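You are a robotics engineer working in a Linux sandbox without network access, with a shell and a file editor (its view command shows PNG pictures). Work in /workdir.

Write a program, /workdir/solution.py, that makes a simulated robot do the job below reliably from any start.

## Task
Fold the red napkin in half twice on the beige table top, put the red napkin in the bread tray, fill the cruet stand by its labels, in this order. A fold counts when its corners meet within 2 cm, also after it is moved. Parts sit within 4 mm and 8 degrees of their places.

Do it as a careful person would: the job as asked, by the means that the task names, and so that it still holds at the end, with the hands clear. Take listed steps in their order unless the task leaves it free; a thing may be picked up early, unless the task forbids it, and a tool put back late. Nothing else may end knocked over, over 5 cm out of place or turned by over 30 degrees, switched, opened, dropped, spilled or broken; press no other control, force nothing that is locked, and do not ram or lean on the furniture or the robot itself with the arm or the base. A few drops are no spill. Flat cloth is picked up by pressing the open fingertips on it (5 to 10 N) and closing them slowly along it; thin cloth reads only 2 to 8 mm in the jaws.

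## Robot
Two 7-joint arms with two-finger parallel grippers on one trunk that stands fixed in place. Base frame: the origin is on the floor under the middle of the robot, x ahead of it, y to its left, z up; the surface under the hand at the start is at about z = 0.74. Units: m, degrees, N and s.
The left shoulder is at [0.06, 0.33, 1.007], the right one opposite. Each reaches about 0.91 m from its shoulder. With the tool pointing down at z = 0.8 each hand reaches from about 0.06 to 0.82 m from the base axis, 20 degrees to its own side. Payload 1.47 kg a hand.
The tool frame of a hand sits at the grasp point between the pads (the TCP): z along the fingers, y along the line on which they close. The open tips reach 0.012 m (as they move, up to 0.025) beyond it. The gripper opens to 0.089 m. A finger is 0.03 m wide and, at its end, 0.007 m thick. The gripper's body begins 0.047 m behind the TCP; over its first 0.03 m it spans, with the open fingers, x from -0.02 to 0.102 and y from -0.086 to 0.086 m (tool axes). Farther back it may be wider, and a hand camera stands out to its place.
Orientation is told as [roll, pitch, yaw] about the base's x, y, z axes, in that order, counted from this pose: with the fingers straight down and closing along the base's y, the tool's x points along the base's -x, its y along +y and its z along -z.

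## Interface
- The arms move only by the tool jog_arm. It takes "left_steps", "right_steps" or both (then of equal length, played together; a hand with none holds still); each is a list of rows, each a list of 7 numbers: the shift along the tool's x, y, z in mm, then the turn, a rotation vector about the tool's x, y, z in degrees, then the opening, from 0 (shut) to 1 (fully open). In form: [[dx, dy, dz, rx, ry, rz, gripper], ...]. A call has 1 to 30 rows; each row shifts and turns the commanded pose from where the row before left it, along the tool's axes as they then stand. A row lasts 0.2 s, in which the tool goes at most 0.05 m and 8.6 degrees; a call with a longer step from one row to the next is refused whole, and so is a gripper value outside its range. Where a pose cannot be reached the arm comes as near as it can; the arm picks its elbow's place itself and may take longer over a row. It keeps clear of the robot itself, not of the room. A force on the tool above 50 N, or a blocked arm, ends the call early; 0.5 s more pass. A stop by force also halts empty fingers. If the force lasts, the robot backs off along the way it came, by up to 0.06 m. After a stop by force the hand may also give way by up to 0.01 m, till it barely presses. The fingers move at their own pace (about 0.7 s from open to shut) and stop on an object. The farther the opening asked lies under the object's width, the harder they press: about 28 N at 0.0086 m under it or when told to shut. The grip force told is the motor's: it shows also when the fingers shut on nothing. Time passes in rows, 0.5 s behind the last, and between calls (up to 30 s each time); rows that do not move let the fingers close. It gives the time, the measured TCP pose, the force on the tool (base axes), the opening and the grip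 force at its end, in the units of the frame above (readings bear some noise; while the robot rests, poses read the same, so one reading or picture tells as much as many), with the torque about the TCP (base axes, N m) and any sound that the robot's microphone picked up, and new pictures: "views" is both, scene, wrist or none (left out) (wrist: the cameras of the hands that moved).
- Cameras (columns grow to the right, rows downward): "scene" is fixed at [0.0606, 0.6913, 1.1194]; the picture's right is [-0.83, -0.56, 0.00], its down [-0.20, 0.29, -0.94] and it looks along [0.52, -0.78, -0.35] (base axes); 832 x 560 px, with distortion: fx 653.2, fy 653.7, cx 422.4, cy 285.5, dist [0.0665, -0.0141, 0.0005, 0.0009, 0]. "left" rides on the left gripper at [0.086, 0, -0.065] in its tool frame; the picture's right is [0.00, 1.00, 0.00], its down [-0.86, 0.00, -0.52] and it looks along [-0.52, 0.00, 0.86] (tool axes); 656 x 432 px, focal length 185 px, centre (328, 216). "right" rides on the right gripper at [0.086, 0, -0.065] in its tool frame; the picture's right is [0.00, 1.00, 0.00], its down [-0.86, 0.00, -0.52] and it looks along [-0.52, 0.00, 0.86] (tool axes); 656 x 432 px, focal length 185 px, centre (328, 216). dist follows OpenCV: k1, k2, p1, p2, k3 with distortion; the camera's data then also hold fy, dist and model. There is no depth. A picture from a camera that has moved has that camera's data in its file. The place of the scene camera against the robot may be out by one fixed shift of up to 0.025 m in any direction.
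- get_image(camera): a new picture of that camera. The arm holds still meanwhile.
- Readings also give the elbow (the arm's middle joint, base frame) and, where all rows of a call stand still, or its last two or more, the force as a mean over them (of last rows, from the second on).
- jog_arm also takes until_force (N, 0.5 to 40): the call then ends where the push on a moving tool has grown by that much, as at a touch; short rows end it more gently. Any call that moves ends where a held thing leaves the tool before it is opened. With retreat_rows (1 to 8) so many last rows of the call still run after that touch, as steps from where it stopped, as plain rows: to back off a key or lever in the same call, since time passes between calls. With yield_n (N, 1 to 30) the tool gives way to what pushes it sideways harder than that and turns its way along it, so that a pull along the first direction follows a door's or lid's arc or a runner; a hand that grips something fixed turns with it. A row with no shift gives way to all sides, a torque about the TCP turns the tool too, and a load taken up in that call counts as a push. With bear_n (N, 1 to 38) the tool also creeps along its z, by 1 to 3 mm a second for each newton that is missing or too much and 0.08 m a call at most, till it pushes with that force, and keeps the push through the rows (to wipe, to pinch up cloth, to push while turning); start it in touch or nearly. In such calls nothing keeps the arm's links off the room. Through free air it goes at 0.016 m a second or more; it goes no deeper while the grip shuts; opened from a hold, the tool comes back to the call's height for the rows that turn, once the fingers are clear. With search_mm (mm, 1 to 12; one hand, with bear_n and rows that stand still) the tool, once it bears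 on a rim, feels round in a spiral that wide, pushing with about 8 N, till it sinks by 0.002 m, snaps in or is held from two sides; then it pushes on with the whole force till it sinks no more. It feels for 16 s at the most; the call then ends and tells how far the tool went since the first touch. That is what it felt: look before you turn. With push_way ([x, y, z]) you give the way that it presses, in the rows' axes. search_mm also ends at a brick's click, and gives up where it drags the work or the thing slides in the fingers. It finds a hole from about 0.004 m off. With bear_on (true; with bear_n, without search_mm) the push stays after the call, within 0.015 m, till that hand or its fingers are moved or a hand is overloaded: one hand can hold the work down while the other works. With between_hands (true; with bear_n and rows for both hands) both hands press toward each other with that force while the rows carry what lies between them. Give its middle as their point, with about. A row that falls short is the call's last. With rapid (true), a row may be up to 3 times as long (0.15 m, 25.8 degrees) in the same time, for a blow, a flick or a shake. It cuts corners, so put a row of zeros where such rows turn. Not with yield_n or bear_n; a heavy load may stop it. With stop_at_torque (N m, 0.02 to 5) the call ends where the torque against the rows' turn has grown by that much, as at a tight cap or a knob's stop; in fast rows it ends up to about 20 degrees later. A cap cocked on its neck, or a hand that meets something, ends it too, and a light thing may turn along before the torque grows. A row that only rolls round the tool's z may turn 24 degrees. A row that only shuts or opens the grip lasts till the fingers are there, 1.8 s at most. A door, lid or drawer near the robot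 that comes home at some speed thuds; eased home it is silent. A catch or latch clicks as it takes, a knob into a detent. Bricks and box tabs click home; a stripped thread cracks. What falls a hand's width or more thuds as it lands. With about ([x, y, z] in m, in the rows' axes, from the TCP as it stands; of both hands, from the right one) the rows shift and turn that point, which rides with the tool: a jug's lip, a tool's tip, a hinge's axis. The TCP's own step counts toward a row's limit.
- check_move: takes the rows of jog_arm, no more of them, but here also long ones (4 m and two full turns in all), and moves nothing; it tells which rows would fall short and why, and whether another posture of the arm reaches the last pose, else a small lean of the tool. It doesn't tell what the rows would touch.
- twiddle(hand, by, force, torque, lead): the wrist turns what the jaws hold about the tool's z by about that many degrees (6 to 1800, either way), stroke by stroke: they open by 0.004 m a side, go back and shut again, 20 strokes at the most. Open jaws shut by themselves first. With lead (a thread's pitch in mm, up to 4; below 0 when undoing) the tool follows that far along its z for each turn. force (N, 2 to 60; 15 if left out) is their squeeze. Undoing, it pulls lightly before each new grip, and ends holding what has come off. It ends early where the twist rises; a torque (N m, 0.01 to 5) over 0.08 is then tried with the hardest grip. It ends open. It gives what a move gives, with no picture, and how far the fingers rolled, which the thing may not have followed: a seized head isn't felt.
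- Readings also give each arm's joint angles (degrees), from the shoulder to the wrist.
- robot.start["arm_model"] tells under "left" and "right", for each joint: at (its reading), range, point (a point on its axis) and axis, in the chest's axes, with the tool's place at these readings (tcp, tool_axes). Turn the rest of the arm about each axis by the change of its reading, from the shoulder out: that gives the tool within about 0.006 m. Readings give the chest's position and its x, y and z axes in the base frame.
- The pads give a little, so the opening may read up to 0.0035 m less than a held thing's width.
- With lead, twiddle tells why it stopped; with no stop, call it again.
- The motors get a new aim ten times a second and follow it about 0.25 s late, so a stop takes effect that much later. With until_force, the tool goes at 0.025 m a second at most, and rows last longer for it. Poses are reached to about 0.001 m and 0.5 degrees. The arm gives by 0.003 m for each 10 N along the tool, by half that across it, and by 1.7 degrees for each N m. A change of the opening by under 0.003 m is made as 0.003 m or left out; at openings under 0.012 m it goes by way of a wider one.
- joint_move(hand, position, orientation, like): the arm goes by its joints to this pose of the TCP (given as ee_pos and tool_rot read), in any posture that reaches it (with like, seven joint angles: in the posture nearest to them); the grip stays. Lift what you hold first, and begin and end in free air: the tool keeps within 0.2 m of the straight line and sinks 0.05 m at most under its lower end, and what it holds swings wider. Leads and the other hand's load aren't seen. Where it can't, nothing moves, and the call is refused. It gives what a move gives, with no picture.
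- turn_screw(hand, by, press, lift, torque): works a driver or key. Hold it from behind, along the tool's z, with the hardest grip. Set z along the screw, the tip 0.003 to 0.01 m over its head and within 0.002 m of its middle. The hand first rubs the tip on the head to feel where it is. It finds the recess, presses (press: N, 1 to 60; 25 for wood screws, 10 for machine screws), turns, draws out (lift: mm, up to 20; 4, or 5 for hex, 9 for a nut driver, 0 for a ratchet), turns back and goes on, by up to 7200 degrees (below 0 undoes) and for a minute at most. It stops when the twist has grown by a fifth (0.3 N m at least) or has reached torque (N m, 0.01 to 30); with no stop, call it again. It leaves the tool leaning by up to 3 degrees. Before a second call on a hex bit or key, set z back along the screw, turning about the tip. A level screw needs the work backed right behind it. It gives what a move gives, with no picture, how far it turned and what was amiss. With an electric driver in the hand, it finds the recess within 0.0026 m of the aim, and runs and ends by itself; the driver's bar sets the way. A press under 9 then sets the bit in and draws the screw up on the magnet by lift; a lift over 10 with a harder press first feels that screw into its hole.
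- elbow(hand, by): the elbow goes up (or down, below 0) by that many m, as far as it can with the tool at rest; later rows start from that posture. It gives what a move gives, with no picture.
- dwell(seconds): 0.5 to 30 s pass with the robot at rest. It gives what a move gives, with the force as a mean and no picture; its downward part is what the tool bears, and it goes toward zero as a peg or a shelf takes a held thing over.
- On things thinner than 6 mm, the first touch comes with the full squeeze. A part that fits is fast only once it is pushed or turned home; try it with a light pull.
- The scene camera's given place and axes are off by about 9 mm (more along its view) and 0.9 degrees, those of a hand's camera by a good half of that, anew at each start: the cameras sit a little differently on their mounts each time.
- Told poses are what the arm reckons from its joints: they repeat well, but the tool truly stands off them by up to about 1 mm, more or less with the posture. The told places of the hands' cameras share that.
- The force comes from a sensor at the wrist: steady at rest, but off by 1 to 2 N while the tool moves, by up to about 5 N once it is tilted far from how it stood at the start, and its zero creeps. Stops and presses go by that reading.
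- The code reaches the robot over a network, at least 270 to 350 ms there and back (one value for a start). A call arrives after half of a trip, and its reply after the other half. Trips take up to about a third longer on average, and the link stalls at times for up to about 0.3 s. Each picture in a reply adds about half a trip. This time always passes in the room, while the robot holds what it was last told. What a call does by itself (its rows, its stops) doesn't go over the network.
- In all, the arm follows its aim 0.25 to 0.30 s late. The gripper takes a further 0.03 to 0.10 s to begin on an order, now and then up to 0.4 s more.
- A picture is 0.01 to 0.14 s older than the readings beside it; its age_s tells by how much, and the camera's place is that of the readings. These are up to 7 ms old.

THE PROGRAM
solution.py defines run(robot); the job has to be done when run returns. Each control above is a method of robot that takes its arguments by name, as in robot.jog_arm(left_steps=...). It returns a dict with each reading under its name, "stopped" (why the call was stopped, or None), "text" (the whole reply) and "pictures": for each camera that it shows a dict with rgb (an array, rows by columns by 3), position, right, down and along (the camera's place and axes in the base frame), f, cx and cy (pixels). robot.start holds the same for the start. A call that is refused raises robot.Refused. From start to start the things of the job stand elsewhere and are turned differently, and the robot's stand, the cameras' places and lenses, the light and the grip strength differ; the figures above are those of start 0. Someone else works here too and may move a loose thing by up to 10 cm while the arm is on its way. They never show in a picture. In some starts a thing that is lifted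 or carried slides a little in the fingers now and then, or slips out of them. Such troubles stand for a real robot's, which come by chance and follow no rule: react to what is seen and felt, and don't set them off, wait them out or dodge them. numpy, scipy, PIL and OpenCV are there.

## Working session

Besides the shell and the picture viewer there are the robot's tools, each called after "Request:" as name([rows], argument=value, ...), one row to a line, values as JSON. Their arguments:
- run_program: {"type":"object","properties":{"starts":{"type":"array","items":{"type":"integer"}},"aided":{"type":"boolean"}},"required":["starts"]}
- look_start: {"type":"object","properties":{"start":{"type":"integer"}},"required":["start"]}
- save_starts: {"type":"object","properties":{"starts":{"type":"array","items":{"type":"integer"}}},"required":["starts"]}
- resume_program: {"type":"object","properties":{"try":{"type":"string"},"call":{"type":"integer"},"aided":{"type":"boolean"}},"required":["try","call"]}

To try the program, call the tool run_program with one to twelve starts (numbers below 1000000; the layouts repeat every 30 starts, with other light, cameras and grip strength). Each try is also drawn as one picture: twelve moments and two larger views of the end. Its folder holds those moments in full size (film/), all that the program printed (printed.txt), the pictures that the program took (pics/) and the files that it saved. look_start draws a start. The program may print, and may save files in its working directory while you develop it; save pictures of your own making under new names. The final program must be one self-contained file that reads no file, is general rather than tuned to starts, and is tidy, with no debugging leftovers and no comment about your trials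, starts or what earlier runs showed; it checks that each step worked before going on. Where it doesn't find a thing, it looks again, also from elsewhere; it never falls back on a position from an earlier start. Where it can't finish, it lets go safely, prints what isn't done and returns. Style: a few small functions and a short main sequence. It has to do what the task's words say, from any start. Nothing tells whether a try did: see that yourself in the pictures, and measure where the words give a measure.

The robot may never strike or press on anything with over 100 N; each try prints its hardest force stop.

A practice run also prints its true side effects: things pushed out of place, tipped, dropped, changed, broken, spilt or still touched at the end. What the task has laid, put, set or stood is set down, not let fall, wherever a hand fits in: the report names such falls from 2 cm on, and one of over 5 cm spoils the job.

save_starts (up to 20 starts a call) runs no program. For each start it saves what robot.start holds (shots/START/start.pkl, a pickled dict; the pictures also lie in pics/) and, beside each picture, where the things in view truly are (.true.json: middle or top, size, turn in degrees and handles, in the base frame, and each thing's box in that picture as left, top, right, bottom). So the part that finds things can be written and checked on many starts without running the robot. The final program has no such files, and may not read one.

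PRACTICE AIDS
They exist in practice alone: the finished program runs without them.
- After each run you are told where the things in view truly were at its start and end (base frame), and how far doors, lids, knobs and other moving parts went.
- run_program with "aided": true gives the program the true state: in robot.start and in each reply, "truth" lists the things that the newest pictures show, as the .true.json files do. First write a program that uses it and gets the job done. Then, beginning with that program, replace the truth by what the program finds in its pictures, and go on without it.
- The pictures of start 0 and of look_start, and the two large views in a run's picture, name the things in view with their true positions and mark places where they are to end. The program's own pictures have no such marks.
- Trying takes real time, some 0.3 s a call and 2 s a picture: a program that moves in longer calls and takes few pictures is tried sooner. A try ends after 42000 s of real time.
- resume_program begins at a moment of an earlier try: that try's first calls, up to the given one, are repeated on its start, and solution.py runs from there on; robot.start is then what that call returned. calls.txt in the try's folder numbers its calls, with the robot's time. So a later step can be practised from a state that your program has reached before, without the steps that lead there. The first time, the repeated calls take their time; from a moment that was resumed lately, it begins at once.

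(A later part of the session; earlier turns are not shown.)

```bash
cd /workdir; cat src/f_cloth.py
```

```text
# ---------------------------------------------------------------- handling cloth
# A hold is (offset, spin, lean): a hand's place, spin and lean along the line that the hands share.

PINCH_WIDTH, PINCH_Z, BLUNT = 0.04, 0.767, 0.008
STILL, LEFT_SHOULDER, CHANCE = vec(0, 0), vec(0.06, 0.33), np.random.default_rng(0)


def hold_poses(rig, holds, place, z, line, roll=0):
    """The hands' poses for these holds; with roll, the fingers lean towards the right of the line."""
    along, across = heading(line), heading(line - 90)
    return {hand: rig.arms[hand].in_reach(vec(place + offset * along, z, line + spin, lean * along + roll * across))
            for hand, (offset, spin, lean) in holds.items()}


def widened(holds, by):
    return {hand: (offset + by / 2 * np.sign(offset), spin, lean) for hand, (offset, spin, lean) in holds.items()}


def hand_spin(arm, at, axis, turn, goal):
    """A spin along this axis that leaves the wrist room to turn on by turn on its way to goal."""
    outward = bearing(np.array([at, goal]) - arm.shoulder[:2])
    spins = wrap(axis + vec(0, 180), outward[0])
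    strain = np.maximum(np.abs(spins - outward[0]), np.abs(spins + turn - outward[1]))
    return spins[(np.maximum(strain, 160) - arm.sign * np.sin(np.radians(spins + turn))).argmin()]


def room_to_pinch(scene, pose, stroke=STILL, *but):
    """Whether both fingertips would rest on the table there, not too near the robot and clear of all else."""
    on_table = abs(tool_axes(pose)[2, 1]) < 0.08 and pose[0] > scene.table[0] - 0.36 and pose[1] < scene.table[1] + 0.345
    places = pose[:3] + np.array([vec(STILL, -0.005), vec(stroke, -0.005)])
    if not on_table or pose[0] < 0.24 or norm(places[:, :2] - LEFT_SHOULDER).min() < 0.243:
        return False
    return room_for(*hand_balls(places, tool_axes(pose), PINCH_WIDTH), scene.obstacles(*but)).min() > 0.003


def hands_apart(poses):
    (left, radii), (right, _) = (hand_balls(pose[:3], tool_axes(pose), PINCH_WIDTH) for pose in poses.values())
    return (norm(left[:, None] - right) - radii[:, None] - radii).min() > 0.02


def touch_down(rig, poses, opening):
    """Bring the fingertips from above to just over the table; rises again if something is in the way."""
    stopped = rig.move({hand: [dict(to=pose + (0, 0, 0.08, 0, 0, 0), opening=opening), dict(to=pose, rows=3)]
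                        for hand, pose in poses.items()}, step=0.048)
    if stopped:
        rig.move({hand: dict(by=(0, 0, 0.06)) for hand in poses})
    return not stopped


def pinch(rig, poses, outward=STILL, force=7, layers=None):
    """Pinch up the cloth at each hand's pose and lift it a little; lets go again unless all hands hold some.

    At an edge that faces outward the inner finger stands still, so that the rest of the cloth stays put.
    Where several layers have to be caught, layers gives the hand and the least and most that its jaws then read.
    """
    if not touch_down(rig, poses, PINCH_WIDTH):
        return False
    for _ in range(3):
        if (gap := max(map(rig.width, poses))) > 0.015:
            rig.opening.update(dict.fromkeys(poses, gap))
            shut = dict(opening=0, by=vec(outward * (0.003 - gap / 2), 0), rows=gap / (0.004 if outward.any() else 0.007))
            rig.move({hand: [dict(rows=5), shut] for hand in poses}, bear_n=force)
    rig.move({hand: dict(by=(0, 0, 0.02)) for hand in poses})
    peek(rig, 'pinched', *(layers[:1] if layers else []))
    if holds_cloth(rig, poses) and (layers is None or layers[1] < rig.width(layers[0]) < layers[2]):
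        return True
    rig.move({hand: dict(z=pose[2] + 0.004) for hand, pose in poses.items()})
    let_go(rig, poses, outward, PINCH_WIDTH + 0.005)
    return False


def holds_cloth(rig, hands):
    return all(0.0006 < rig.width(hand) < 0.02 for hand in hands)


def let_go(rig, hands, way=None, opening=PINCH_WIDTH):
    """Open the fingers and rise. Given a way, one finger holds the cloth down and the other strokes it flat that way."""
    if way is None:
        rig.move({hand: dict(opening=opening, rows=3) for hand in hands})
    else:
        stroke = dict(opening=opening, by=vec(way * (opening / 2 - 0.002), -1.3 * opening ** 2), rows=opening / 0.006)
        rig.move({hand: [dict(rows=5), stroke] for hand in hands}, bear_n=7)
    rig.move({hand: dict(by=(0, 0, 0.07), rows=3) for hand in hands})


def iron(rig, scene, poses, way, *but):
    """Press shut fingertips on the cloth, where there is room; one holds it down while the other strokes it this way."""
    poses = {hand: pose for hand, pose in poses.items() if room_to_pinch(scene, pose, 0.065 * way, *but)}
    log('  IRON', *poses)
    if poses and touch_down(rig, poses, 0.004):
        let_go(rig, poses, way, 0.085)


def close_astride(rig, poses, way, gaps, rise, still, force):
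    """Bear down and close the fingers through these gaps, with the outer one, towards way, lower by rise.

    The outer finger (still = 1) or the inner one (-1) stays at the place of its hand's pose.
    """
    slopes = np.minimum(rise / (gaps + 0.007), 0.2)
    shifts = np.c_[np.outer(FINGERTIP * slopes - still * gaps / 2, way), (gaps / 2 + 0.007) * slopes - 1.3 * gaps ** 2,
                   0 * gaps, -np.outer(np.degrees(slopes), way)]
    if touch_down(rig, {hand: pose + shifts[0] + (0, 0, 0.004, 0, 0, 0) for hand, pose in poses.items()}, gaps[0]):
        rig.move({hand: [dict(rows=6), *(dict(by=step[:3], lean=pose[4:] + shift[4:], opening=gap) for step, shift, gap
                                         in zip(np.diff(shifts, axis=0), shifts[1:], gaps[1:])), dict(rows=2)]
                  for hand, pose in poses.items()}, bear_n=force)
    log('  ASTRIDE', *[(h, round(1000 * (rig.pose(h)[2] - p[2] - shifts[-1, 2]), 1), rig.reading[h + '_wrist_force'], rig.width(h)) for h, p in poses.items()])


def sweep_up(rig, poses, outward, depth, rise, least):
    """Grip all layers at an edge: the inner finger stands this deep inside it and the outer one sweeps in over the table.

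    Lets go again unless the jaws of all hands then read at least least.
    """
    start = vec(0.7 * depth * outward, 0, 0, 0, 0)
    poses = {hand: rig.arms[hand].in_reach(pose + start) - start for hand, pose in poses.items()}
    close_astride(rig, poses, outward, np.linspace(depth + 0.005, 0, 14), rise, -1, 10)
    rig.move({hand: dict(opening=0) for hand in poses})
    peek(rig, 'swept', *poses)
    if all(least < rig.width(hand) < 0.02 for hand in poses):
        return True
    let_go(rig, poses, outward, depth)
    return False


def draw_taut(rig, holds, line, longest):
    """Part the hands until the hanging cloth is taut between them; returns the holds for that width."""
    def span():
        return norm(rig.pose("left")[:2] - rig.pose("right")[:2])

    rig.move({"right": dict(by=vec((span() - longest) * heading(line), 0))}, until_force=2.5, step=0.002)
    log('  taut', round(2 * holds["left"][0], 4), round(span(), 4), round(longest, 4))
    return widened(holds, span() - 0.003 - 2 * holds["left"][0])


def carry(rig, holds, stops, roll=0):
    """Take the held cloth through (place, height, line, rows) stops."""
    poses = [(hold_poses(rig, holds, place, z, line, roll), rows) for place, z, line, rows in stops]
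    return rig.move({hand: [dict(to=pose[hand], rows=rows) for pose, rows in poses] for hand in holds}, step=0.048)


def hoist(rig, holds, lines, place, z):
    """Lift the held cloth clear and bring it to hang over a place, turning it from one line to the other."""
    here = np.mean([rig.pose(hand)[:2] for hand in holds], 0)
    return carry(rig, holds, [(here + share * (place - here), z - 0.1 * (1 - share) * (z > 1), np.interp(share, (0, 1), lines), 3)
                              for share in (0.1, 0.6, 1, 1)])


def lay(rig, holds, lines, end, side, length):
    """Lift cloth that will hang by this length and lay it down as far as end.

    The hands move to the right of their line, or with side -1 to its left. If they are held up, the left goes on alone.
    """
    way, touch, line = side * heading(lines[1] - 90), TABLE_Z + 0.002 + length, lines[1]
    start, low = end - (length - 0.01) * way, PINCH_Z + 0.002
    landing = [(start + 0.02 * way, touch - 0.012, line, 3), (end - 0.015 * way, low + 0.016, line, length / 0.026), (end, low, line, 2)]
    if (hoist(rig, holds, lines, start - 0.03 * way, touch + 0.03) or carry(rig, holds, landing)) and rig.pose("left")[2] > 0.82:
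        log('HELD UP')
        rig.move({"right": [dict(opening=PINCH_WIDTH, rows=3), dict(by=(0, 0, 0.05))]})
        middle = (start + end) / 2 + (0, 0.06)
        rig.move({"left": [dict(to=middle, z=1.1), dict(to=rig.arms["left"].in_reach(vec(middle, low + 0.01, rig.pose("left")[3], 0, 0)))]})
    peek(rig, 'laid')


# ---------------------------------------------------------------- spreading the napkin

def hem_spots(napkin, first, last, way, depth=0.021):
    """Choices of (place, outward) for pinching near both ends of a straight stretch of outline, and the way inward."""
    along = unit(napkin.at(last) - napkin.at(first))
    inward = depth * way * left_of(along)
    return [[(napkin.at(end + side * way * slide) + inward, -side * along) for slide in (7, 14, 21, 28)]
            for end, side in ((first, 1), (last, -1))], inward


def lifting_pairs(napkin, free_side, turn):
    """Pairs of places that may be neighbouring corners, as (merit, choices, inward or None).

    What hung lowest, towards free_side, is the surest; with turn, the right edge comes first.
    """
    angles, free = napkin.angles(12), free_side * (napkin.outline - napkin.outline.mean(0))[:, 0]
    for pair in map(list, itertools.combinations(napkin.tips(), 2)):
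        tips = napkin.outline[pair]
        outward = [unit(napkin.at(tip) - (napkin.at(tip - 12) + napkin.at(tip + 12)) / 2) for tip in pair]
        merit = (np.interp(norm(tips[0] - tips[1]), (0, SIDE, 0.34, 0.5), (0, 0.48, 0.48, 0)) + 2 * free[pair].max()
                 - 0.0015 * np.maximum(angles[pair] - 90, 0).sum())
        yield (merit - (napkin.area > 0.7),
               [[(tip - depth * out, out) for depth in (0.019, 0.03, 0.045)] for tip, out in zip(tips, outward)], None)
    for tip, way in itertools.product(napkin.tips(), (-1, 1) if free_side else ()):
        count = napkin.straight_run(tip, way)
        pair = [tip, min((tip + way * np.arange(max(count - 20, 0), count + 1)) % len(angles), key=lambda i: angles[i])]
        length, blunt = norm(napkin.at(pair[0]) - napkin.at(pair[1])), np.minimum(np.abs(angles[pair] - 90), 60)
        if length > 0.17:
            yield (0.3 + 1.5 * length + np.sort(free[pair]) @ (0.3, 2) - blunt @ (0.002, 0.001), *hem_spots(napkin, *pair, way))
    if napkin.area > 0.85:
        ends, flaws = norm(napkin.corners()[:, None] - napkin.outline).argmin(1), napkin.flaws()
        for side, liking in enumerate((0.03 if turn else -0.007, 0.008 * free_side, -0.1, -0.008 * free_side)):
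            yield 2 + liking - flaws[side], *hem_spots(napkin, *ends[[side, side - 3]], 1)


def plan_pinches(rig, scene, choices):
    """Poses for both hands at the first free choices, the line between them, and the holds along it."""
    spots = [next(((at, out) for at, out in end if room_to_pinch(scene, vec(at, PINCH_Z, bearing(out), 0, 0))), None)
             for end in choices]
    if None in spots:
        return None
    spots.sort(key=lambda spot: -spot[0] @ (0.2, 1))
    across = spots[0][0] - spots[1][0]
    line, poses, holds = wrap(bearing(across), 90), {}, {}
    for (hand, arm), (at, out) in zip(rig.arms.items(), spots):
        turn, offset = wrap(90 * arm.sign - bearing(out), 90 - line), arm.sign * (norm(across) / 2 + 0.003)
        spin = hand_spin(arm, at, bearing(out), turn, scene.spread + (-0.15, offset))
        poses[hand], holds[hand] = arm.in_reach(vec(at, PINCH_Z, spin, 0, 0)), (offset, spin + turn - 90, 0)
    if all(room_to_pinch(scene, pose) for pose in poses.values()) and hands_apart(poses):
        if hands_apart(hold_poses(rig, holds, scene.spread, 1, 90)):
            return poses, line, holds
    return None


def lay_out(rig, scene, holds, line, free_side):
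    """Lay the napkin, held by a hem, flat with its free edge far from the robot (1) or near it (-1)."""
    lay(rig, holds, (line, 90), scene.spread - (0.124 * free_side, 0), -free_side, SIDE - 0.02)
    let_go(rig, holds, vec(-free_side, 0))
    return free_side


def shake_out(rig, scene, poses, line, holds, inward, face):
    """Lift the napkin by two places and lay it out, with face -1 the other side up; returns the side of its free edge."""
    log('pair', inward is not None, False, poses['left'].round(2), poses['right'].round(2))
    if not pinch(rig, poses, STILL if inward is None else -unit(inward)):
        return None
    if inward is not None:
        return lay_out(rig, scene, holds, line, face * np.sign(heading(line - 90) @ inward))
    middle = scene.spread
    carry(rig, widened(holds, 0.04), [(middle + (0, 0.04), 1.0, 90, 1)])
    rig.move({"right": dict(to=vec(middle[0], rig.pose("left")[1] - 0.37))}, until_force=2.5)
    span = min(rig.pose("left")[1] - rig.pose("right")[1] - 0.01, 0.3)
    lay(rig, widened(holds, span - 2 * holds["left"][0]), (90, 90), middle - (0.11, 0), -1, 0.25)
    let_go(rig, holds)
    return 1


def draw_out(rig, scene, pose, length=0.24):
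    """Lift the napkin with the left hand alone, to hang by about this length, and lay it in the open."""
    rig.rest("right")
    if pinch(rig, {"left": pose}):
        lay(rig, {"left": (0, pose[3] - 90, 0)}, (90, 90), scene.spread + (-0.07, 0.03), -1, length)
        let_go(rig, ["left"])
    gather(rig, scene.spread)
    return 1


def fetch(rig, scene, napkin):
    """Draw out a napkin that two hands cannot get at."""
    log('pair F F')
    spots = napkin.outline[::5] + 0.025 * left_of(unit(np.roll(napkin.outline, -3, 0) - np.roll(napkin.outline, 3, 0)))[::5]
    for spot, spin in itertools.product(sorted(spots, key=lambda spot: norm(spot - scene.spread + (0.1, -0.1))), (0, 45, -45, 90)):
        if room_to_pinch(scene, vec(spot, PINCH_Z, spin, 0, 0)):
            if room_to_pinch(scene, pose := rig.arms["left"].in_reach(vec(spot, PINCH_Z, spin, 0, 0))):
                return draw_out(rig, scene, pose)
    raise Failed("the napkin cannot be reached")


def take_out(rig, scene, towards=STILL):
    """Lift the napkin out of the tray by its top layer, as far towards a corner as there is room, so that it falls open."""
    rig.rest("right")
    rig.travel("left", vec(scene.tray[:2] + (0, 0.03), 0.95, scene.tray[2], 0, 0))
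    rig.move({"left": dict(opening=OPEN)})
    spots = scene.tray[:2] + grid(*[np.linspace(-0.045, 0.045, 7)] * 2) @ heading(scene.tray[2] + vec(0, 90))
    view = rig.look("left")
    red = view.sample(redness(view), at_height(spots[:, None] + 0.02 * heading(vec(0, 90, 180, 270)), TABLE_Z + 0.01)) > 0.25
    if not red.any():
        raise Failed("the napkin is not in sight")
< truncated lines 274-382 >
...edge_facing(napkin, way):
    """The ends of the napkin's edge that faces this way, anticlockwise, and the way that it truly faces."""
    ends = np.array([napkin.corner(way + side * left_of(way)) for side in (-1, 1)])
    return ends, -left_of(unit(ends[1] - ends[0]))


def free_corners(rig, place, way):
    """The two corners that lie ahead of the hands, each as its own hand sees it, and how much the blunter one lacks."""
    found, missing = [], 0
    for hand in HANDS:
        napkin = Napkin([rig.look(hand)], place)
        where = way + unit(rig.pose(hand)[:2] - place), (napkin.outline - place) @ way > 0.045
        found.append(napkin.corner(*where))
        missing = max(missing, napkin.square_corner(*where)[1])
    return np.array(found), missing


def line_up(rig, holds, place, line, side):
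    """Lower the held edge by steps, following the edge under it as that shifts; returns the place and line it ends at.

    The fingers lean outward on the way down, so that the flap beyond them is not tucked under.
    """
    for height in (0.02, 0.01):
        carry(rig, holds, [(place, PINCH_Z + height, line, 5)], 18 * side)
        way, rig.robot.tag = side * heading(line - 90), f'laid{height}'
        left, right = (overhang(rig.look(hand), place + (offset - 0.015 * np.sign(offset)) * heading(line) + FLAP * way, way)
                       for hand, (offset, _, _) in holds.items())
        log('  overhang', round(left, 4), round(right, 4), place, round(line, 2)); nap('lineup')
        place, line = place + (left + right) / 2 * way, line - side * np.degrees((left - right) / (2 * holds["left"][0] + 0.03))
    carry(rig, holds, [(place, PINCH_Z + 0.004, line, 3)])
    return place, line


def drape(rig, holds, line, way, edge):
    """Lift the napkin, held by a hem, and lay its lower half down, to end at this place and face this way.

    Returns the holds, the free corners and how much the blunter one lacks.
    """
    hoist(rig, holds, (line, FOLD_LINE), edge + 0.025 * way, PINCH_Z + SIDE)
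    if holds_cloth(rig, holds):
        holds = draw_taut(rig, holds, FOLD_LINE, 2.06 * holds["left"][0] + 0.006)
        carry(rig, holds, [(edge - back * way, PINCH_Z + height, FOLD_LINE, rows) for back, height, rows in
                           ((-0.01, 0.289, 2), (0.06, 0.267, 3), (0.2, 0.141, 7), (0.195, 0.108, 2), (0.14, 0.085, 4))])
    if not holds_cloth(rig, holds):
        raise Failed("the napkin has slipped")
    rig.robot.tag = 'half'
    targets, missing = free_corners(rig, edge - 0.14 * way, way)
    log('targets', targets.round(3).tolist(), 'span', round(norm(targets[0] - targets[1]), 3), (targets - edge) @ way, 'missing', round(missing, 4)); nap('half')
    return holds, targets, missing


def close_fold(rig, holds, targets, side):
    """Set the held corners down on these free ones and stroke them flat; returns the way that the hems face."""
    line = np.clip(bearing(targets[0] - targets[1]), FOLD_LINE - 8, FOLD_LINE + 8)
    place, line = line_up(rig, holds, targets.mean(0) - (FLAP + 0.005) * side * heading(line - 90), line, side)
    way = side * heading(line - 90)
    let_go(rig, holds, way)
    if touch_down(rig, hold_poses(rig, widened(holds, -0.022), place - 0.004 * way, PINCH_Z + 0.002, line), 0.004):
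        let_go(rig, holds, way, 0.052)
    return way


def first_fold(rig, scene, ends):
    """Fold the flat napkin in half by the hem with these ends.

    Returns the way that the hems then face, or None if it came to no fold, and whether the lower hem lay smooth.
    """
    (poses, line, holds), outward = hem_holds(rig, ends), -left_of(unit(ends[1] - ends[0]))
    log('pair', True, False, poses['left'].round(2), poses['right'].round(2))
    if not pinch(rig, poses, outward):
        return None, False
    side = np.sign(heading(line - 90) @ outward)
    way = side * heading(FOLD_LINE - 90)
    edge = hem_place(scene.table, way)
    try:
        holds, targets, missing = drape(rig, holds, line, way, edge)
    except Failed:
        carry(rig, holds, [(edge - 0.18 * way, PINCH_Z + height, FOLD_LINE, 5) for height in (0.09, 0.012)])
        let_go(rig, holds)
        return None, False
    lacking = max(missing, 0.326 - norm(targets[0] - targets[1]))
    return close_fold(rig, holds, targets, side), lacking < 0.012 * slack(rig)


def iron_first_fold(rig, scene, hem_way):
    """Press the crease flat at both ends and stroke the top layer from there to the hem."""
    ends, outward = edge_facing(look_at_napkin(rig, scene.spread), -hem_way)
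    for depth in (0.014, 0.085):
        choices = [edge_holds(rig, ends, depth, inset)[0] for inset in (0.028, 0.055)]
        iron(rig, scene, max(choices, key=lambda poses: sum(room_to_pinch(scene, pose) for pose in poses.values())), -outward)
        state('iron1')


def hem_gap(rig, hem_way):
    """How far apart the corners lie after the first fold, at the worse end; each hand looks at the end below it."""
    rig.move({hand: dict(by=vec(0.03 * hem_way, 0), opening=0.004) for hand in HANDS})
    middle, gaps = (rig.pose("left") + rig.pose("right"))[:2] / 2, []
    for hand in HANDS:
        rig.robot.tag = 'hems'
        view, ways = rig.look(hand), np.array([unit(rig.pose(hand)[:2] - middle), hem_way])
        corners = open_corner(view, Napkin([view], middle), ways, TABLE_Z + 0.002)
        gaps.append(norm(corners[:, None] - corners).max())
        log('HEMGAP', hand, round(1000 * gaps[-1]), ((corners - corners[-1]) @ ways.T * 1000).round().tolist()); state('hem', ways)
    return max(gaps)


def middle_line(napkin, hem_way):
    """Both ends of the line that halves the doubled napkin, square to its hem; the end at the hem comes last."""
    along, middle = heading(wrap(bearing(hem_way) + 90, 0, 180)), napkin.outline.mean(0)
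    near, far = (napkin.crossings(middle + end * along, hem_way)[1] for end in (-0.11, 0.11))
    along = unit(far - near)
    hem_way = left_of(along) * np.sign(left_of(along) @ hem_way)
    hem = (napkin.outline - near)[(napkin.outline - near) @ hem_way > -0.04] @ along
    return napkin.crossings(near + (hem.min() + hem.max()) / 2 * along, hem_way)


def lopsided(view, middle, along, hem_way):
    """By how much the near half of a napkin held at its middle outreaches the far half, along the hem and across it."""
    offsets = grid(np.arange(-0.18, 0.18, 0.001), np.arange(0, 0.13, 0.001))
    points = at_height(middle + offsets @ [along, hem_way], TABLE_Z + 0.003)
    red = view.sample(cv2.erode(redness(view), np.ones((2, 2))), points) > 0.25
    near, far = offsets[np.where(red[:, None], offsets @ [[-0.5, 0.5], [1, 1]], -1).argmax(0)]
    return vec(-near[0] - far[0], near[1] - far[1])


def pinch_middle(rig, scene, hem_way):
    """Pinch up both layers of the doubled napkin along their middle; returns the holds and their line, or None."""
    hem_hand = HANDS[int(hem_way[1] < 0)]
    leans = (-13, 6) if hem_hand == "left" else (-3, 13)
    for _ in range(3):
        napkin = look_at_napkin(rig, scene.spread)
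        if not 0.43 < napkin.area < 0.58:
            return None
        ends = middle_line(napkin, hem_way)
        hem_way = unit(ends[1] - ends[0])
        poses, line, holds = edge_holds(rig, ends, 0, 0.019, leans)
        rig.move({hand: [dict(to=pose, by=(0, 0, 0.08)), dict(by=(0, 0, -0.04))] for hand, pose in poses.items()})
        rig.robot.tag = 'hover'
        ends[1] += np.clip(overhang(rig.look(hem_hand), ends[1], hem_way), -0.008, 0.008) * hem_way
        poses, line, holds = edge_holds(rig, ends, 0, 0.019, leans)
        along = heading(line - 90)
        log('MID', hem_hand, ends.round(4).tolist(), {h: p.round(4).tolist() for h, p in poses.items()}); state('pre', np.array([along, hem_way]))
        if pinch(rig, poses, STILL, 10, (hem_hand, 0.002, 0.012)):
            rig.move({hand: dict(by=(0, 0, 0.025)) for hand in holds})
            rig.robot.tag = 'mid'
            longer, wider = lopsided(rig.look(hem_hand), ends.mean(0), along, hem_way)
            log('LOPSIDED', round(1000 * longer), round(1000 * wider)); state('mid')
            return holds, line
    return None


def second_fold(rig, scene, holds, line):
    """Lift the doubled napkin, held along its middle, so that its halves hang together, and draw them out on the table.

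    Returns the place of the fold and the way that the open end faces.
    """
    lines = line, np.interp(scene.table[0], (0.56, 0.71), (115, 90))
    line, along, end = lines[1], heading(lines[1] - 90), scene.table + (max(-0.295, 0.33 - scene.table[0]), 0.13)
    hoist(rig, holds, lines, end + 0.255 * along, PINCH_Z + 0.175)
    WAYS[0] = np.array([along, left_of(along) * np.sign(left_of(along) @ WAYS[0][1])])
    peek(rig, 'hang', 'scene'); state('hang')
    if VAR['taut']:
        holds = draw_taut(rig, holds, line, 2 * holds["left"][0] + 0.014)
        state('thang')
    carry(rig, holds, [(end + ahead * along, PINCH_Z + height, line, rows) for ahead, height, rows in LANDING])
    peek(rig, 'layA', 'left'); state('layA')
    let_go(rig, holds, -along, 0.045)
    state('free')
    level = {hand: (offset, spin, -4 * np.sign(offset)) for hand, (offset, spin, _) in holds.items()}
    for depth in (-0.008, 0.06):
        iron(rig, scene, hold_poses(rig, level, end + depth * along, PINCH_Z, line), along)
        state('ironA')
    return end - 0.02 * along, along


def inspect(rig, scene, middle, ways, floor):
    """Look closely with the left hand at the folded napkin; returns it and the corners that show at its open corner."""
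    place = middle + (0.015, 0.1) @ ways
    for height in (0.82, 0.85, 0.89):
        pose = rig.arms["left"].in_reach(vec(place, height, wrap(bearing(ways[0]), bearing(place - LEFT_SHOULDER)), 0, 0))
        if room_for(*hand_balls(pose[:3], tool_axes(pose), OPEN), scene.obstacles()) > 0.008:
            break
    rig.move({"left": [dict(to=pose, z=max(height, 0.86), opening=OPEN), dict(to=pose)]})
    rig.robot.tag = 'inspect'
    view = rig.look("left")
    napkin = Napkin([view], middle, floor + 0.003)
    return napkin, open_corner(view, napkin, ways, floor + 0.003)


def astride(rig, place, way, floor):
    """The left hand's pose with its shut fingertips on the floor at this place, to open along this way."""
    spin = wrap(bearing(way) + 90, bearing(place - LEFT_SHOULDER) + 45, 180)
    return rig.arms["left"].in_reach(vec(place, floor + FINGERTIP, spin, 0, 0))


def iron_across(rig, scene, napkin, way, aside, depth, floor):
    """Iron the folded napkin this way with the left hand, from this deep inside its fold and so far beside its middle."""
    start = napkin.crossings(napkin.outline.mean(0) + aside, way)[0] + depth * way
    iron(rig, scene, {"left": astride(rig, start, way, floor + 0.003)}, way, "tray")


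def draw_top_out(rig, scene, corners, ways, floor, rise):
    """Pin the lower layers with one finger and draw the top one out to them with the other; tells whether there was room."""
    short = (corners @ ways.T).max(0) - ways @ corners[-1]
    way, other, short = ways[short.argmax()], ways[1 - short.argmax()], short.max()
    if not 0.013 < short < 0.05:
        return False
    pin = corners[-1] + (short - 0.007) * way - 0.02 * other
    pose = astride(rig, pin, way, floor)
    if room_for(*hand_balls(pose[:3], tool_axes(pose), 0.02), scene.obstacles("tray")) < 0.004:
        return False
    if floor > TABLE_Z and np.abs(ways @ (pin - scene.tray[:2])).max() > 0.087:
        return False
    close_astride(rig, {"left": pose}, way, np.linspace(short + 0.005, 0.014, int(short / 0.0045)), rise, 1, 4)
    rig.move({"left": dict(by=(0, 0, 0.045), rows=2)})
    return True


def even_out(rig, scene, middle, ways, floor, limit):
    """Bring the folded napkin's corners together as far as may be; returns the napkin and how far apart they lie."""
    for rise in (0.004, 0.0025, 0.004, 0.0055, None):
        napkin, corners = inspect(rig, scene, middle, ways, floor)
        gap = norm(corners[:, None] - corners).max() if 0.2 < napkin.area < 0.34 else SIDE
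        log('GAP', round(1000 * gap), ((corners - corners[-1]) @ ways.T * 1000).round().tolist(), round(napkin.area, 3), rise); state('seen', ways)
        if not (rise and limit < gap < 0.06 and draw_top_out(rig, scene, corners, ways, floor, rise)):
            break
    rig.move({"left": dict(z=0.9)})
    return napkin, gap


# ---------------------------------------------------------------- putting the napkin in the tray

FOLD_DEPTH, ALONE = 0.052, {"left": (0, 0, 0)}


def slide(rig, start, end, turn):
    """Press on the napkin's middle, and slide and turn it on the table."""
    arm = rig.arms["left"]
    spin = bearing(start - arm.shoulder[:2]) + 45 - turn / 2
    if touch_down(rig, {"left": arm.in_reach(vec(start, PINCH_Z - 0.002, spin, 0, 0))}, 0.08):
        rig.move({"left": [dict(rows=5), dict(by=vec(end - start, 0), spin=spin + turn)]}, step=0.015, bear_n=6)
        rig.move({"left": dict(by=(0, 0, 0.07), rows=3)})


def grip_middle(rig, napkin, way, rise, least):
    """Grip all layers at the middle of the edge that faces this way; tells whether that worked."""
    ends, outward = edge_facing(napkin, way)
    pose = astride(rig, napkin.crossings(ends.mean(0), outward)[1] - FOLD_DEPTH * outward, outward, TABLE_Z)
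    return sweep_up(rig, {"left": pose}, outward, FOLD_DEPTH, rise, least)


def grip_fold(rig, scene, way, rise, least):
    """Find the tray and the napkin before it anew, and grip all layers at the second fold; tells whether that worked."""
    rig.travel("left", vec(scene.tray[:2] - 0.2 * way, 0.98, 0, 0, 0))
    rig.move({"left": dict(opening=OPEN)})
    rig.robot.tag = 'slid'
    views = [rig.look("left")]
    napkin = Napkin(views, scene.tray[:2] - 0.25 * way)
    tray, fit = find_tray(views, scene.tray, (0.02, 0.02, 9))
    log('tray', scene.tray, tray, fit, 'RISE', rise); state('slid')
    if fit > 0.4:
        scene.tray = tray
    return grip_middle(rig, napkin, way, rise, least)


def put_in_tray(rig, scene, napkin, open_way):
    """Draw the folded napkin by its second fold over the tray's rim; tells whether it could be gripped."""
    way, corners = heading(scene.tray[2] - 90), napkin.corners()
    facing = max(left_of(unit(corners - np.roll(corners, -1, 0))), key=lambda out: -out @ open_way)
    slide(rig, corners.mean(0), scene.tray[:2] - 0.25 * way, wrap(bearing(way) - bearing(facing)))
    if not any(grip_fold(rig, scene, way, *grip) for grip in ((0.003, 0.004), (0.0015, 0.004), (0.0015, 0.0006))):
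        return False
    state('tgrip')
    middle, line, high = scene.tray[:2], scene.tray[2], PINCH_Z + 0.08
    carry(rig, ALONE, [(middle - 0.15 * way, high, line, 6), (middle - 0.07 * way, high, line, 6)])
    carry(rig, ALONE, [(middle, PINCH_Z + 0.04, line, 6), (middle + 0.04 * way, PINCH_Z + 0.02, line, 4),
                       (middle + 0.04 * way, PINCH_Z + 0.01, line, 2)])
    state('laid')
    let_go(rig, ALONE, way)
    return True
```

```bash
cd /workdir; sed -n 270,386p src/f_cloth.py; cat src/g_main.py src/dev.py
```

```text
    view = rig.look("left")
    red = view.sample(redness(view), at_height(spots[:, None] + 0.02 * heading(vec(0, 90, 180, 270)), TABLE_Z + 0.01)) > 0.25
    if not red.any():
        raise Failed("the napkin is not in sight")
    spot = spots[(red.sum(1) + spots @ towards - 0.3 * norm(spots - scene.tray[:2])).argmax()]
    draw_out(rig, scene, rig.arms["left"].in_reach(vec(spot, PINCH_Z + 0.012, scene.tray[2], 0, 0)), 0.33)


def recover(rig, scene):
    """See the napkin on the table; if it lies in the tray, take it out first."""
    for _ in range(4):
        try:
            napkin = look_at_napkin(rig, scene.spread)
            if (distance_to(at_height(napkin.outline, TABLE_Z), [tray_box(scene.tray)]) > 0).mean() > 0.3:
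                return napkin
        except Failed:
            pass
        take_out(rig, scene)
    raise Failed("the napkin cannot be got out of the tray")


def smooth(rig, scene, napkin):
    """Stroke crumpled corners flat, outwards; tells whether there were any."""
    (square, lacking), stroked = napkin.square(), False
    for corner, missing in zip(square, lacking):
        out = unit(corner - square.mean(0))
        hand, start = HANDS[int(out[1] < 0)], corner - max(0.06, 2 * missing + 0.02) * out
        arm = rig.arms[hand]
        pose = arm.in_reach(vec(start, PINCH_Z, wrap(bearing(out) + 90, bearing(start - arm.shoulder[:2]), 180), 0, 0))
        if BLUNT < missing < 0.04 and room_to_pinch(scene, pose, 0.055 * out):
            log('SMOOTH', hand, round(missing, 3), pose.round(2))
            if touch_down(rig, {hand: pose}, 0.004):
                let_go(rig, [hand], out, 0.075)
            rig.move({hand: dict(to=lookouts(rig, scene.spread)[hand], opening=OPEN)})
            stroked = True
    return stroked


def sound_hem(rig, scene, napkin, picky):
    """The ends of a hem that is fit for the first fold, or None; if picky, all four corners have to be whole."""
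    limit = BLUNT * slack(rig)
    if napkin.area < 0.9 or (picky and list(napkin.square())[1].max() > 1.1 * limit):
        return None
    for side in (3, 1, 0):
        ends = napkin.corners()[[side, side - 3]]
        if napkin.flaws()[side] < limit and all(room_to_pinch(scene, pose) for pose in hem_holds(rig, ends)[0].values()):
            return ends
    return None


def spread(rig, scene, facing, picky):
    """Work the napkin open until it lies flat; returns the ends of a hem to fold it by.

    If it is folded, facing is the way that its top layer's free edge faces.
    """
    free_side, best, flawed, misses = 0, 0, 0, 0
    for _ in range(40):
        released = np.array([rig.pose(hand)[:2] for hand in HANDS])
        napkin = recover(rig, scene)
        ends = sound_hem(rig, scene, napkin, picky and flawed < 4)
        if ends is None and napkin.area > 0.85 and (picky or flawed) and smooth(rig, scene, napkin):
            napkin = look_at_napkin(rig, scene.spread)
            ends = sound_hem(rig, scene, napkin, picky and flawed < 4)
        if ends is not None:
            return ends
        stuck, best = napkin.area < min(best + 0.03, 0.8), max(best, napkin.area)
        flawed += napkin.area > 0.85

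        def liking(pair):
            again = all(norm(released - choices[0][0]).min() < 0.045 for choices in pair[1])
            return pair[0] + 0.08 * stuck * CHANCE.normal() - 0.3 * (again and napkin.area < 0.8)

        pairs = sorted(lifting_pairs(napkin, free_side, flawed % 3 == 0), key=liking, reverse=True)
        if facing is not None:
            ends = [(napkin.outline @ (facing + side * left_of(facing))).argmax() for side in (-1, 1)]
            pairs, facing = [(0, *hem_spots(napkin, *ends, 1, 0.04))] + pairs, None
        plan = next(((*plan, inward) for _, choices, inward in pairs if (plan := plan_pinches(rig, scene, choices))), None)
        face = -1 if napkin.area > 0.9 and flawed % 4 == 3 else 1
        side = shake_out(rig, scene, *plan, face) if plan and misses < 2 else fetch(rig, scene, napkin)
        free_side, misses = (side, 0) if side else (free_side, misses + 1)
    raise Failed("the napkin does not lie flat")


# ---------------------------------------------------------------- folding the napkin

FOLD_LINE, FLAP = 25, 0.036
LANDING = [(0.24, 0.14, 3), (0.195, 0.122, 3), (0.1, 0.095, 6), (0.015, 0.022, 6), (0, 0.005, 2)]


def hem_place(table, way):
    """Where the middle of the hems is to lie, facing this way, for the doubled napkin to be on the table and in reach."""
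    return table + ((-0.194, min(0.27, 0.343 - table[1])) if way[1] > 0 else (-0.139, np.clip(0.145 - table[1], 0.085, 0.12)))


def edge_holds(rig, ends, depth, inset, leans=None):
    """Poses, line and holds for the hands near both ends of an edge (given anticlockwise), this deep inside it.

    With leans the hands stand back to back, as they have to at a short edge.
    """
    left, right = sorted(ends, key=lambda end: -end @ (0.2, 1))
    line, holds = wrap(bearing(left - right), 90), {}
    for (hand, arm), end, lean in zip(rig.arms.items(), (left, right), leans or (0, 0)):
        spin = 90 * arm.sign - 90 if leans else hand_spin(arm, end, line, FOLD_LINE - line, end) - line
        holds[hand] = (arm.sign * (norm(left - right) / 2 - inset), spin, lean)
    place = ends.mean(0) + depth * left_of(unit(ends[1] - ends[0]))
    return hold_poses(rig, holds, place, PINCH_Z, line), line, holds


def hem_holds(rig, ends):
    return edge_holds(rig, ends, 0.024, 0.014)


def edge_facing(napkin, way):
    """The ends of the napkin's edge that faces this way, anticlockwise, and the way that it truly faces."""
    ends = np.array([napkin.corner(way + side * left_of(way)) for side in (-1, 1)])
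    return ends, -left_of(unit(ends[1] - ends[0]))



# ---------------------------------------------------------------- the job

CORNER_GAP, PATIENCE = 0.016, 3000


def slack(rig):
    """By what factor the checks on a fold are eased: a little as time goes on, and wholly once patience runs out."""
    return np.interp(rig.reading["time"], (0.5 * PATIENCE, PATIENCE, PATIENCE + 1), (1, 1.3, 20))


def fold_twice(rig, scene, facing):
    """Fold the napkin, and open it again, until its corners meet; returns it and the ways that its open sides face."""
    while rig.reading["time"] < 1.5 * PATIENCE:
        facing = hem_way = first_fold(rig, scene, spread(rig, scene, facing))
        if hem_way is not None and (held := pinch_middle(rig, scene, hem_way, slack(rig))):
            fold, facing = second_fold(rig, scene, *held)
            ways = np.array([facing, left_of(facing) * np.sign(left_of(facing) @ hem_way)])
            rig.move({hand: dict(z=0.95) for hand in HANDS})
            rig.rest("right")
            napkin, gap = even_out(rig, scene, fold + SIDE / 4 * facing, ways, TABLE_Z, CORNER_GAP)
            if gap < CORNER_GAP * slack(rig):
                return napkin, ways
            gather(rig, scene.spread)
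    raise Failed("the napkin's corners do not meet")


def fold_into_tray(rig, scene):
    """Fold the napkin and lay it in the tray; it is taken out and folded anew if its corners part on the way."""
    facing = None
    gather(rig, scene.spread)
    while True:
        napkin, ways = fold_twice(rig, scene, facing)
        laid = put_in_tray(rig, scene, napkin, ways[0])
        ways = ways @ turned((scene.tray[2] + 90 - bearing(ways[0])) * UP)[:2, :2].T
        facing = None if laid else ways[0]
        if not laid:
            gather(rig, scene.spread)
        elif (gap := even_out(rig, scene, scene.tray[:2], ways, TABLE_Z + 0.004, CORNER_GAP)[1]) < CORNER_GAP * slack(rig):
            return gap
        else:
            take_out(rig, scene, ways)


def stand_clear(rig):
    """Set down whatever the hands hold, open them and raise them."""
    for hand in HANDS:
        if rig.opening[hand] == 0:
            rig.move({hand: dict(z=PINCH_Z + 0.005)}, until_force=3)
        if rig.pose(hand)[2] < 1 or rig.opening[hand] == 0:
            rig.move({hand: [dict(opening=max(LOOSE, rig.width(hand)), rows=4), dict(z=1.0)]})


def run(robot):
    rig, left = Rig(robot), ["fold the napkin and put it in the tray", "fill the cruet stand"]
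    try:
        find_bearings(rig)
        gap = fold_into_tray(rig, make_room(rig, survey(rig)))
        if gap > 0.02:
            print(f"Not done well: the napkin's corners seem to lie {100 * gap:.1f} cm apart.")
        left.pop(0)
        rig.move({"left": dict(z=1.0)})
        fill_stand(rig)
    except (Failed, robot.Refused) as reason:
        print(f"Not done: {'; '.join(left)} ({reason}).")
    stand_clear(rig)


# ================================================================ DEV
import os, re, pickle, time, traceback
np.set_printoptions(precision=3, suppress=True, linewidth=170)
START = int(re.findall(r'start(\d+)', os.getcwd())[-1]) if 'start' in os.getcwd() else -1
TRUTH = {}
_log = open('log.txt', 'a') if START >= 0 else None
_t0 = time.time()
def log(*a):
    if _log: _log.write(' '.join(map(str, a)) + '\n'); _log.flush()
class Spy:
    def __init__(s, robot):
        s.r = robot; s.start = robot.start; s.Refused = robot.Refused; s.n = 0; s.calls = 0; s.last = robot.start; s.tag = ''; s.take(robot.start); s.rig = None
    def take(s, o):
        tr = o.get('truth')
        if tr:
            for t in (tr['things'] if isinstance(tr, dict) else tr): TRUTH[t['name']] = t
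        if 'left_ee_pos' in o: s.last = o
    def __getattr__(s, name):
        def f(**kw):
            s.calls += 1
            try: o = getattr(s.r, name)(**kw)
            except s.Refused as e:
                log('REFUSED', name, str(e)[:200]); raise
            s.take(o)
            if o.get('stopped'): log(f'  #{s.calls} t{o.get("time")} STOP', o['stopped'][:90])
            if name != 'get_image':
                m = re.findall(r'(?:sound|heard|thud|click)[^\n]*', o.get('text', ''))
                if m: log(f'  #{s.calls} SOUND', m)
            for h, p in (o.get('pictures') or {}).items():
                pickle.dump(dict(pic=p, truth=dict(TRUTH), last={k: v for k, v in s.last.items() if k not in ('pictures', 'arm_model')},
                                 shift=s.rig.mounts.get(h) if s.rig else None), open(f'shot_{s.calls:03d}_{h}_{s.tag}.pkl', 'wb'))
            return o
        return f
def say(rig, hand, tag=''):
    o = rig.reading
    log(f"#{rig.robot.calls} t{o['time']} wall{time.time()-_t0:.0f} {tag} {hand}", rig.pose(hand), 'q', rig.joints(hand).round(), 'F', o[hand + '_wrist_force'], 'w', o[hand + '_grip_width'])
def devrig(robot):
    spy = Spy(robot); rig = Rig(spy); spy.rig = rig; return rig
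def nap(tag=''):
    n = TRUTH.get('red napkin')
    if n:
        c = np.array(n['own_corners']); d = np.sort([norm(a - b) for a, b in itertools.combinations(c, 2)])
        log('  NAP', tag, n['own_corners'], 'top', n['top_z'], 'mm', (1000 * d).round().astype(int))
def peek(rig, tag, *cams):
    rig.robot.tag = tag
    for c in cams: rig.picture(c)
    for h in HANDS: say(rig, h, tag)
    if cams: nap(tag)
ROUNDS = 20
TRY = int(re.findall(r'runs/(\d+)', os.getcwd())[-1]) if 'runs' in os.getcwd() else 0
NM = dict(salt='salt cellar', pepper='pepper pot', oil='oil cruet', vinegar='vinegar cruet', herbs='herb shaker')
def err(n, p):
    t = TRUTH.get(NM.get(n, 'cruet stand'))
    return f"err {((vec(p)[:2] - t['centre'][:2]) * 1000).round(1)} tilt {t['tilt']} z {t['foot_top_z']}" if t else ''
def compare(sc):
    if TRUTH: log('  cmp', ' '.join(f"{n}:{1000 * norm(sc.cruets[n][:2] - TRUTH[NM[n]]['centre'][:2]):.0f}" if n in sc.cruets else n + ':MISSING' for n in NM if NM[n] in TRUTH), [n for n in NM if TRUTH.get(NM[n], {}).get('tilt', 0) > 10])
VAR = {}; WALL = 1e9; LAB = [0, 1, 2, 3]; WAYS = [np.eye(2)]; CNT = dict(r=0)
_look = look_at_napkin
def look_at_napkin(rig, middle):
    tag = str(CNT['r']); CNT['r'] += 1
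    rig.robot.tag = 'look' + tag; n = _look(rig, middle)
    log('ROUND', tag, 'call', rig.robot.calls, 'area', round(n.area, 3), side_lengths(n.corners()), list(n.square())[1], 't', rig.reading['time'], 'wall', round(time.time() - _t0)); nap()
    if time.time() - _t0 > WALL and not .46 < n.area < .54 and not .21 < n.area < .3: raise Failed('wall cap')
    return n
_fc = free_corners
def free_corners(rig, place, way):
    r = _fc(rig, place, way)
    if 'red napkin' in TRUTH and abs(way[1]) > .7:
        c = np.array(TRUTH['red napkin']['own_corners']); o = np.argsort(c[:, 2]); T, B = (sorted(p, key=lambda i: c[i, 0]) for p in (o[2:], o[:2]))
        LAB[:] = [T[1], B[1], B[0], T[0]]; log('LAB', list(map(int, LAB)))
    return r
def state(tag, ways=None, *more):
    if 'red napkin' not in TRUTH: return
    if ways is not None: WAYS[0] = ways
    c = np.array(TRUTH['red napkin']['own_corners'])[LAB]
    M = np.block([[WAYS[0].T, np.zeros((2, 1))], [0, 0, 1]]) * 1000; n = TRUTH['red napkin']
    log('ST', tag, round(1000 * norm(c[:, None] - c).max()), repr((c @ M).round().tolist()), 'top', round(1000 * n['top_z'] - 740), 'Q', repr((np.array(n['corners']) @ M).round().tolist()), *more)
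```

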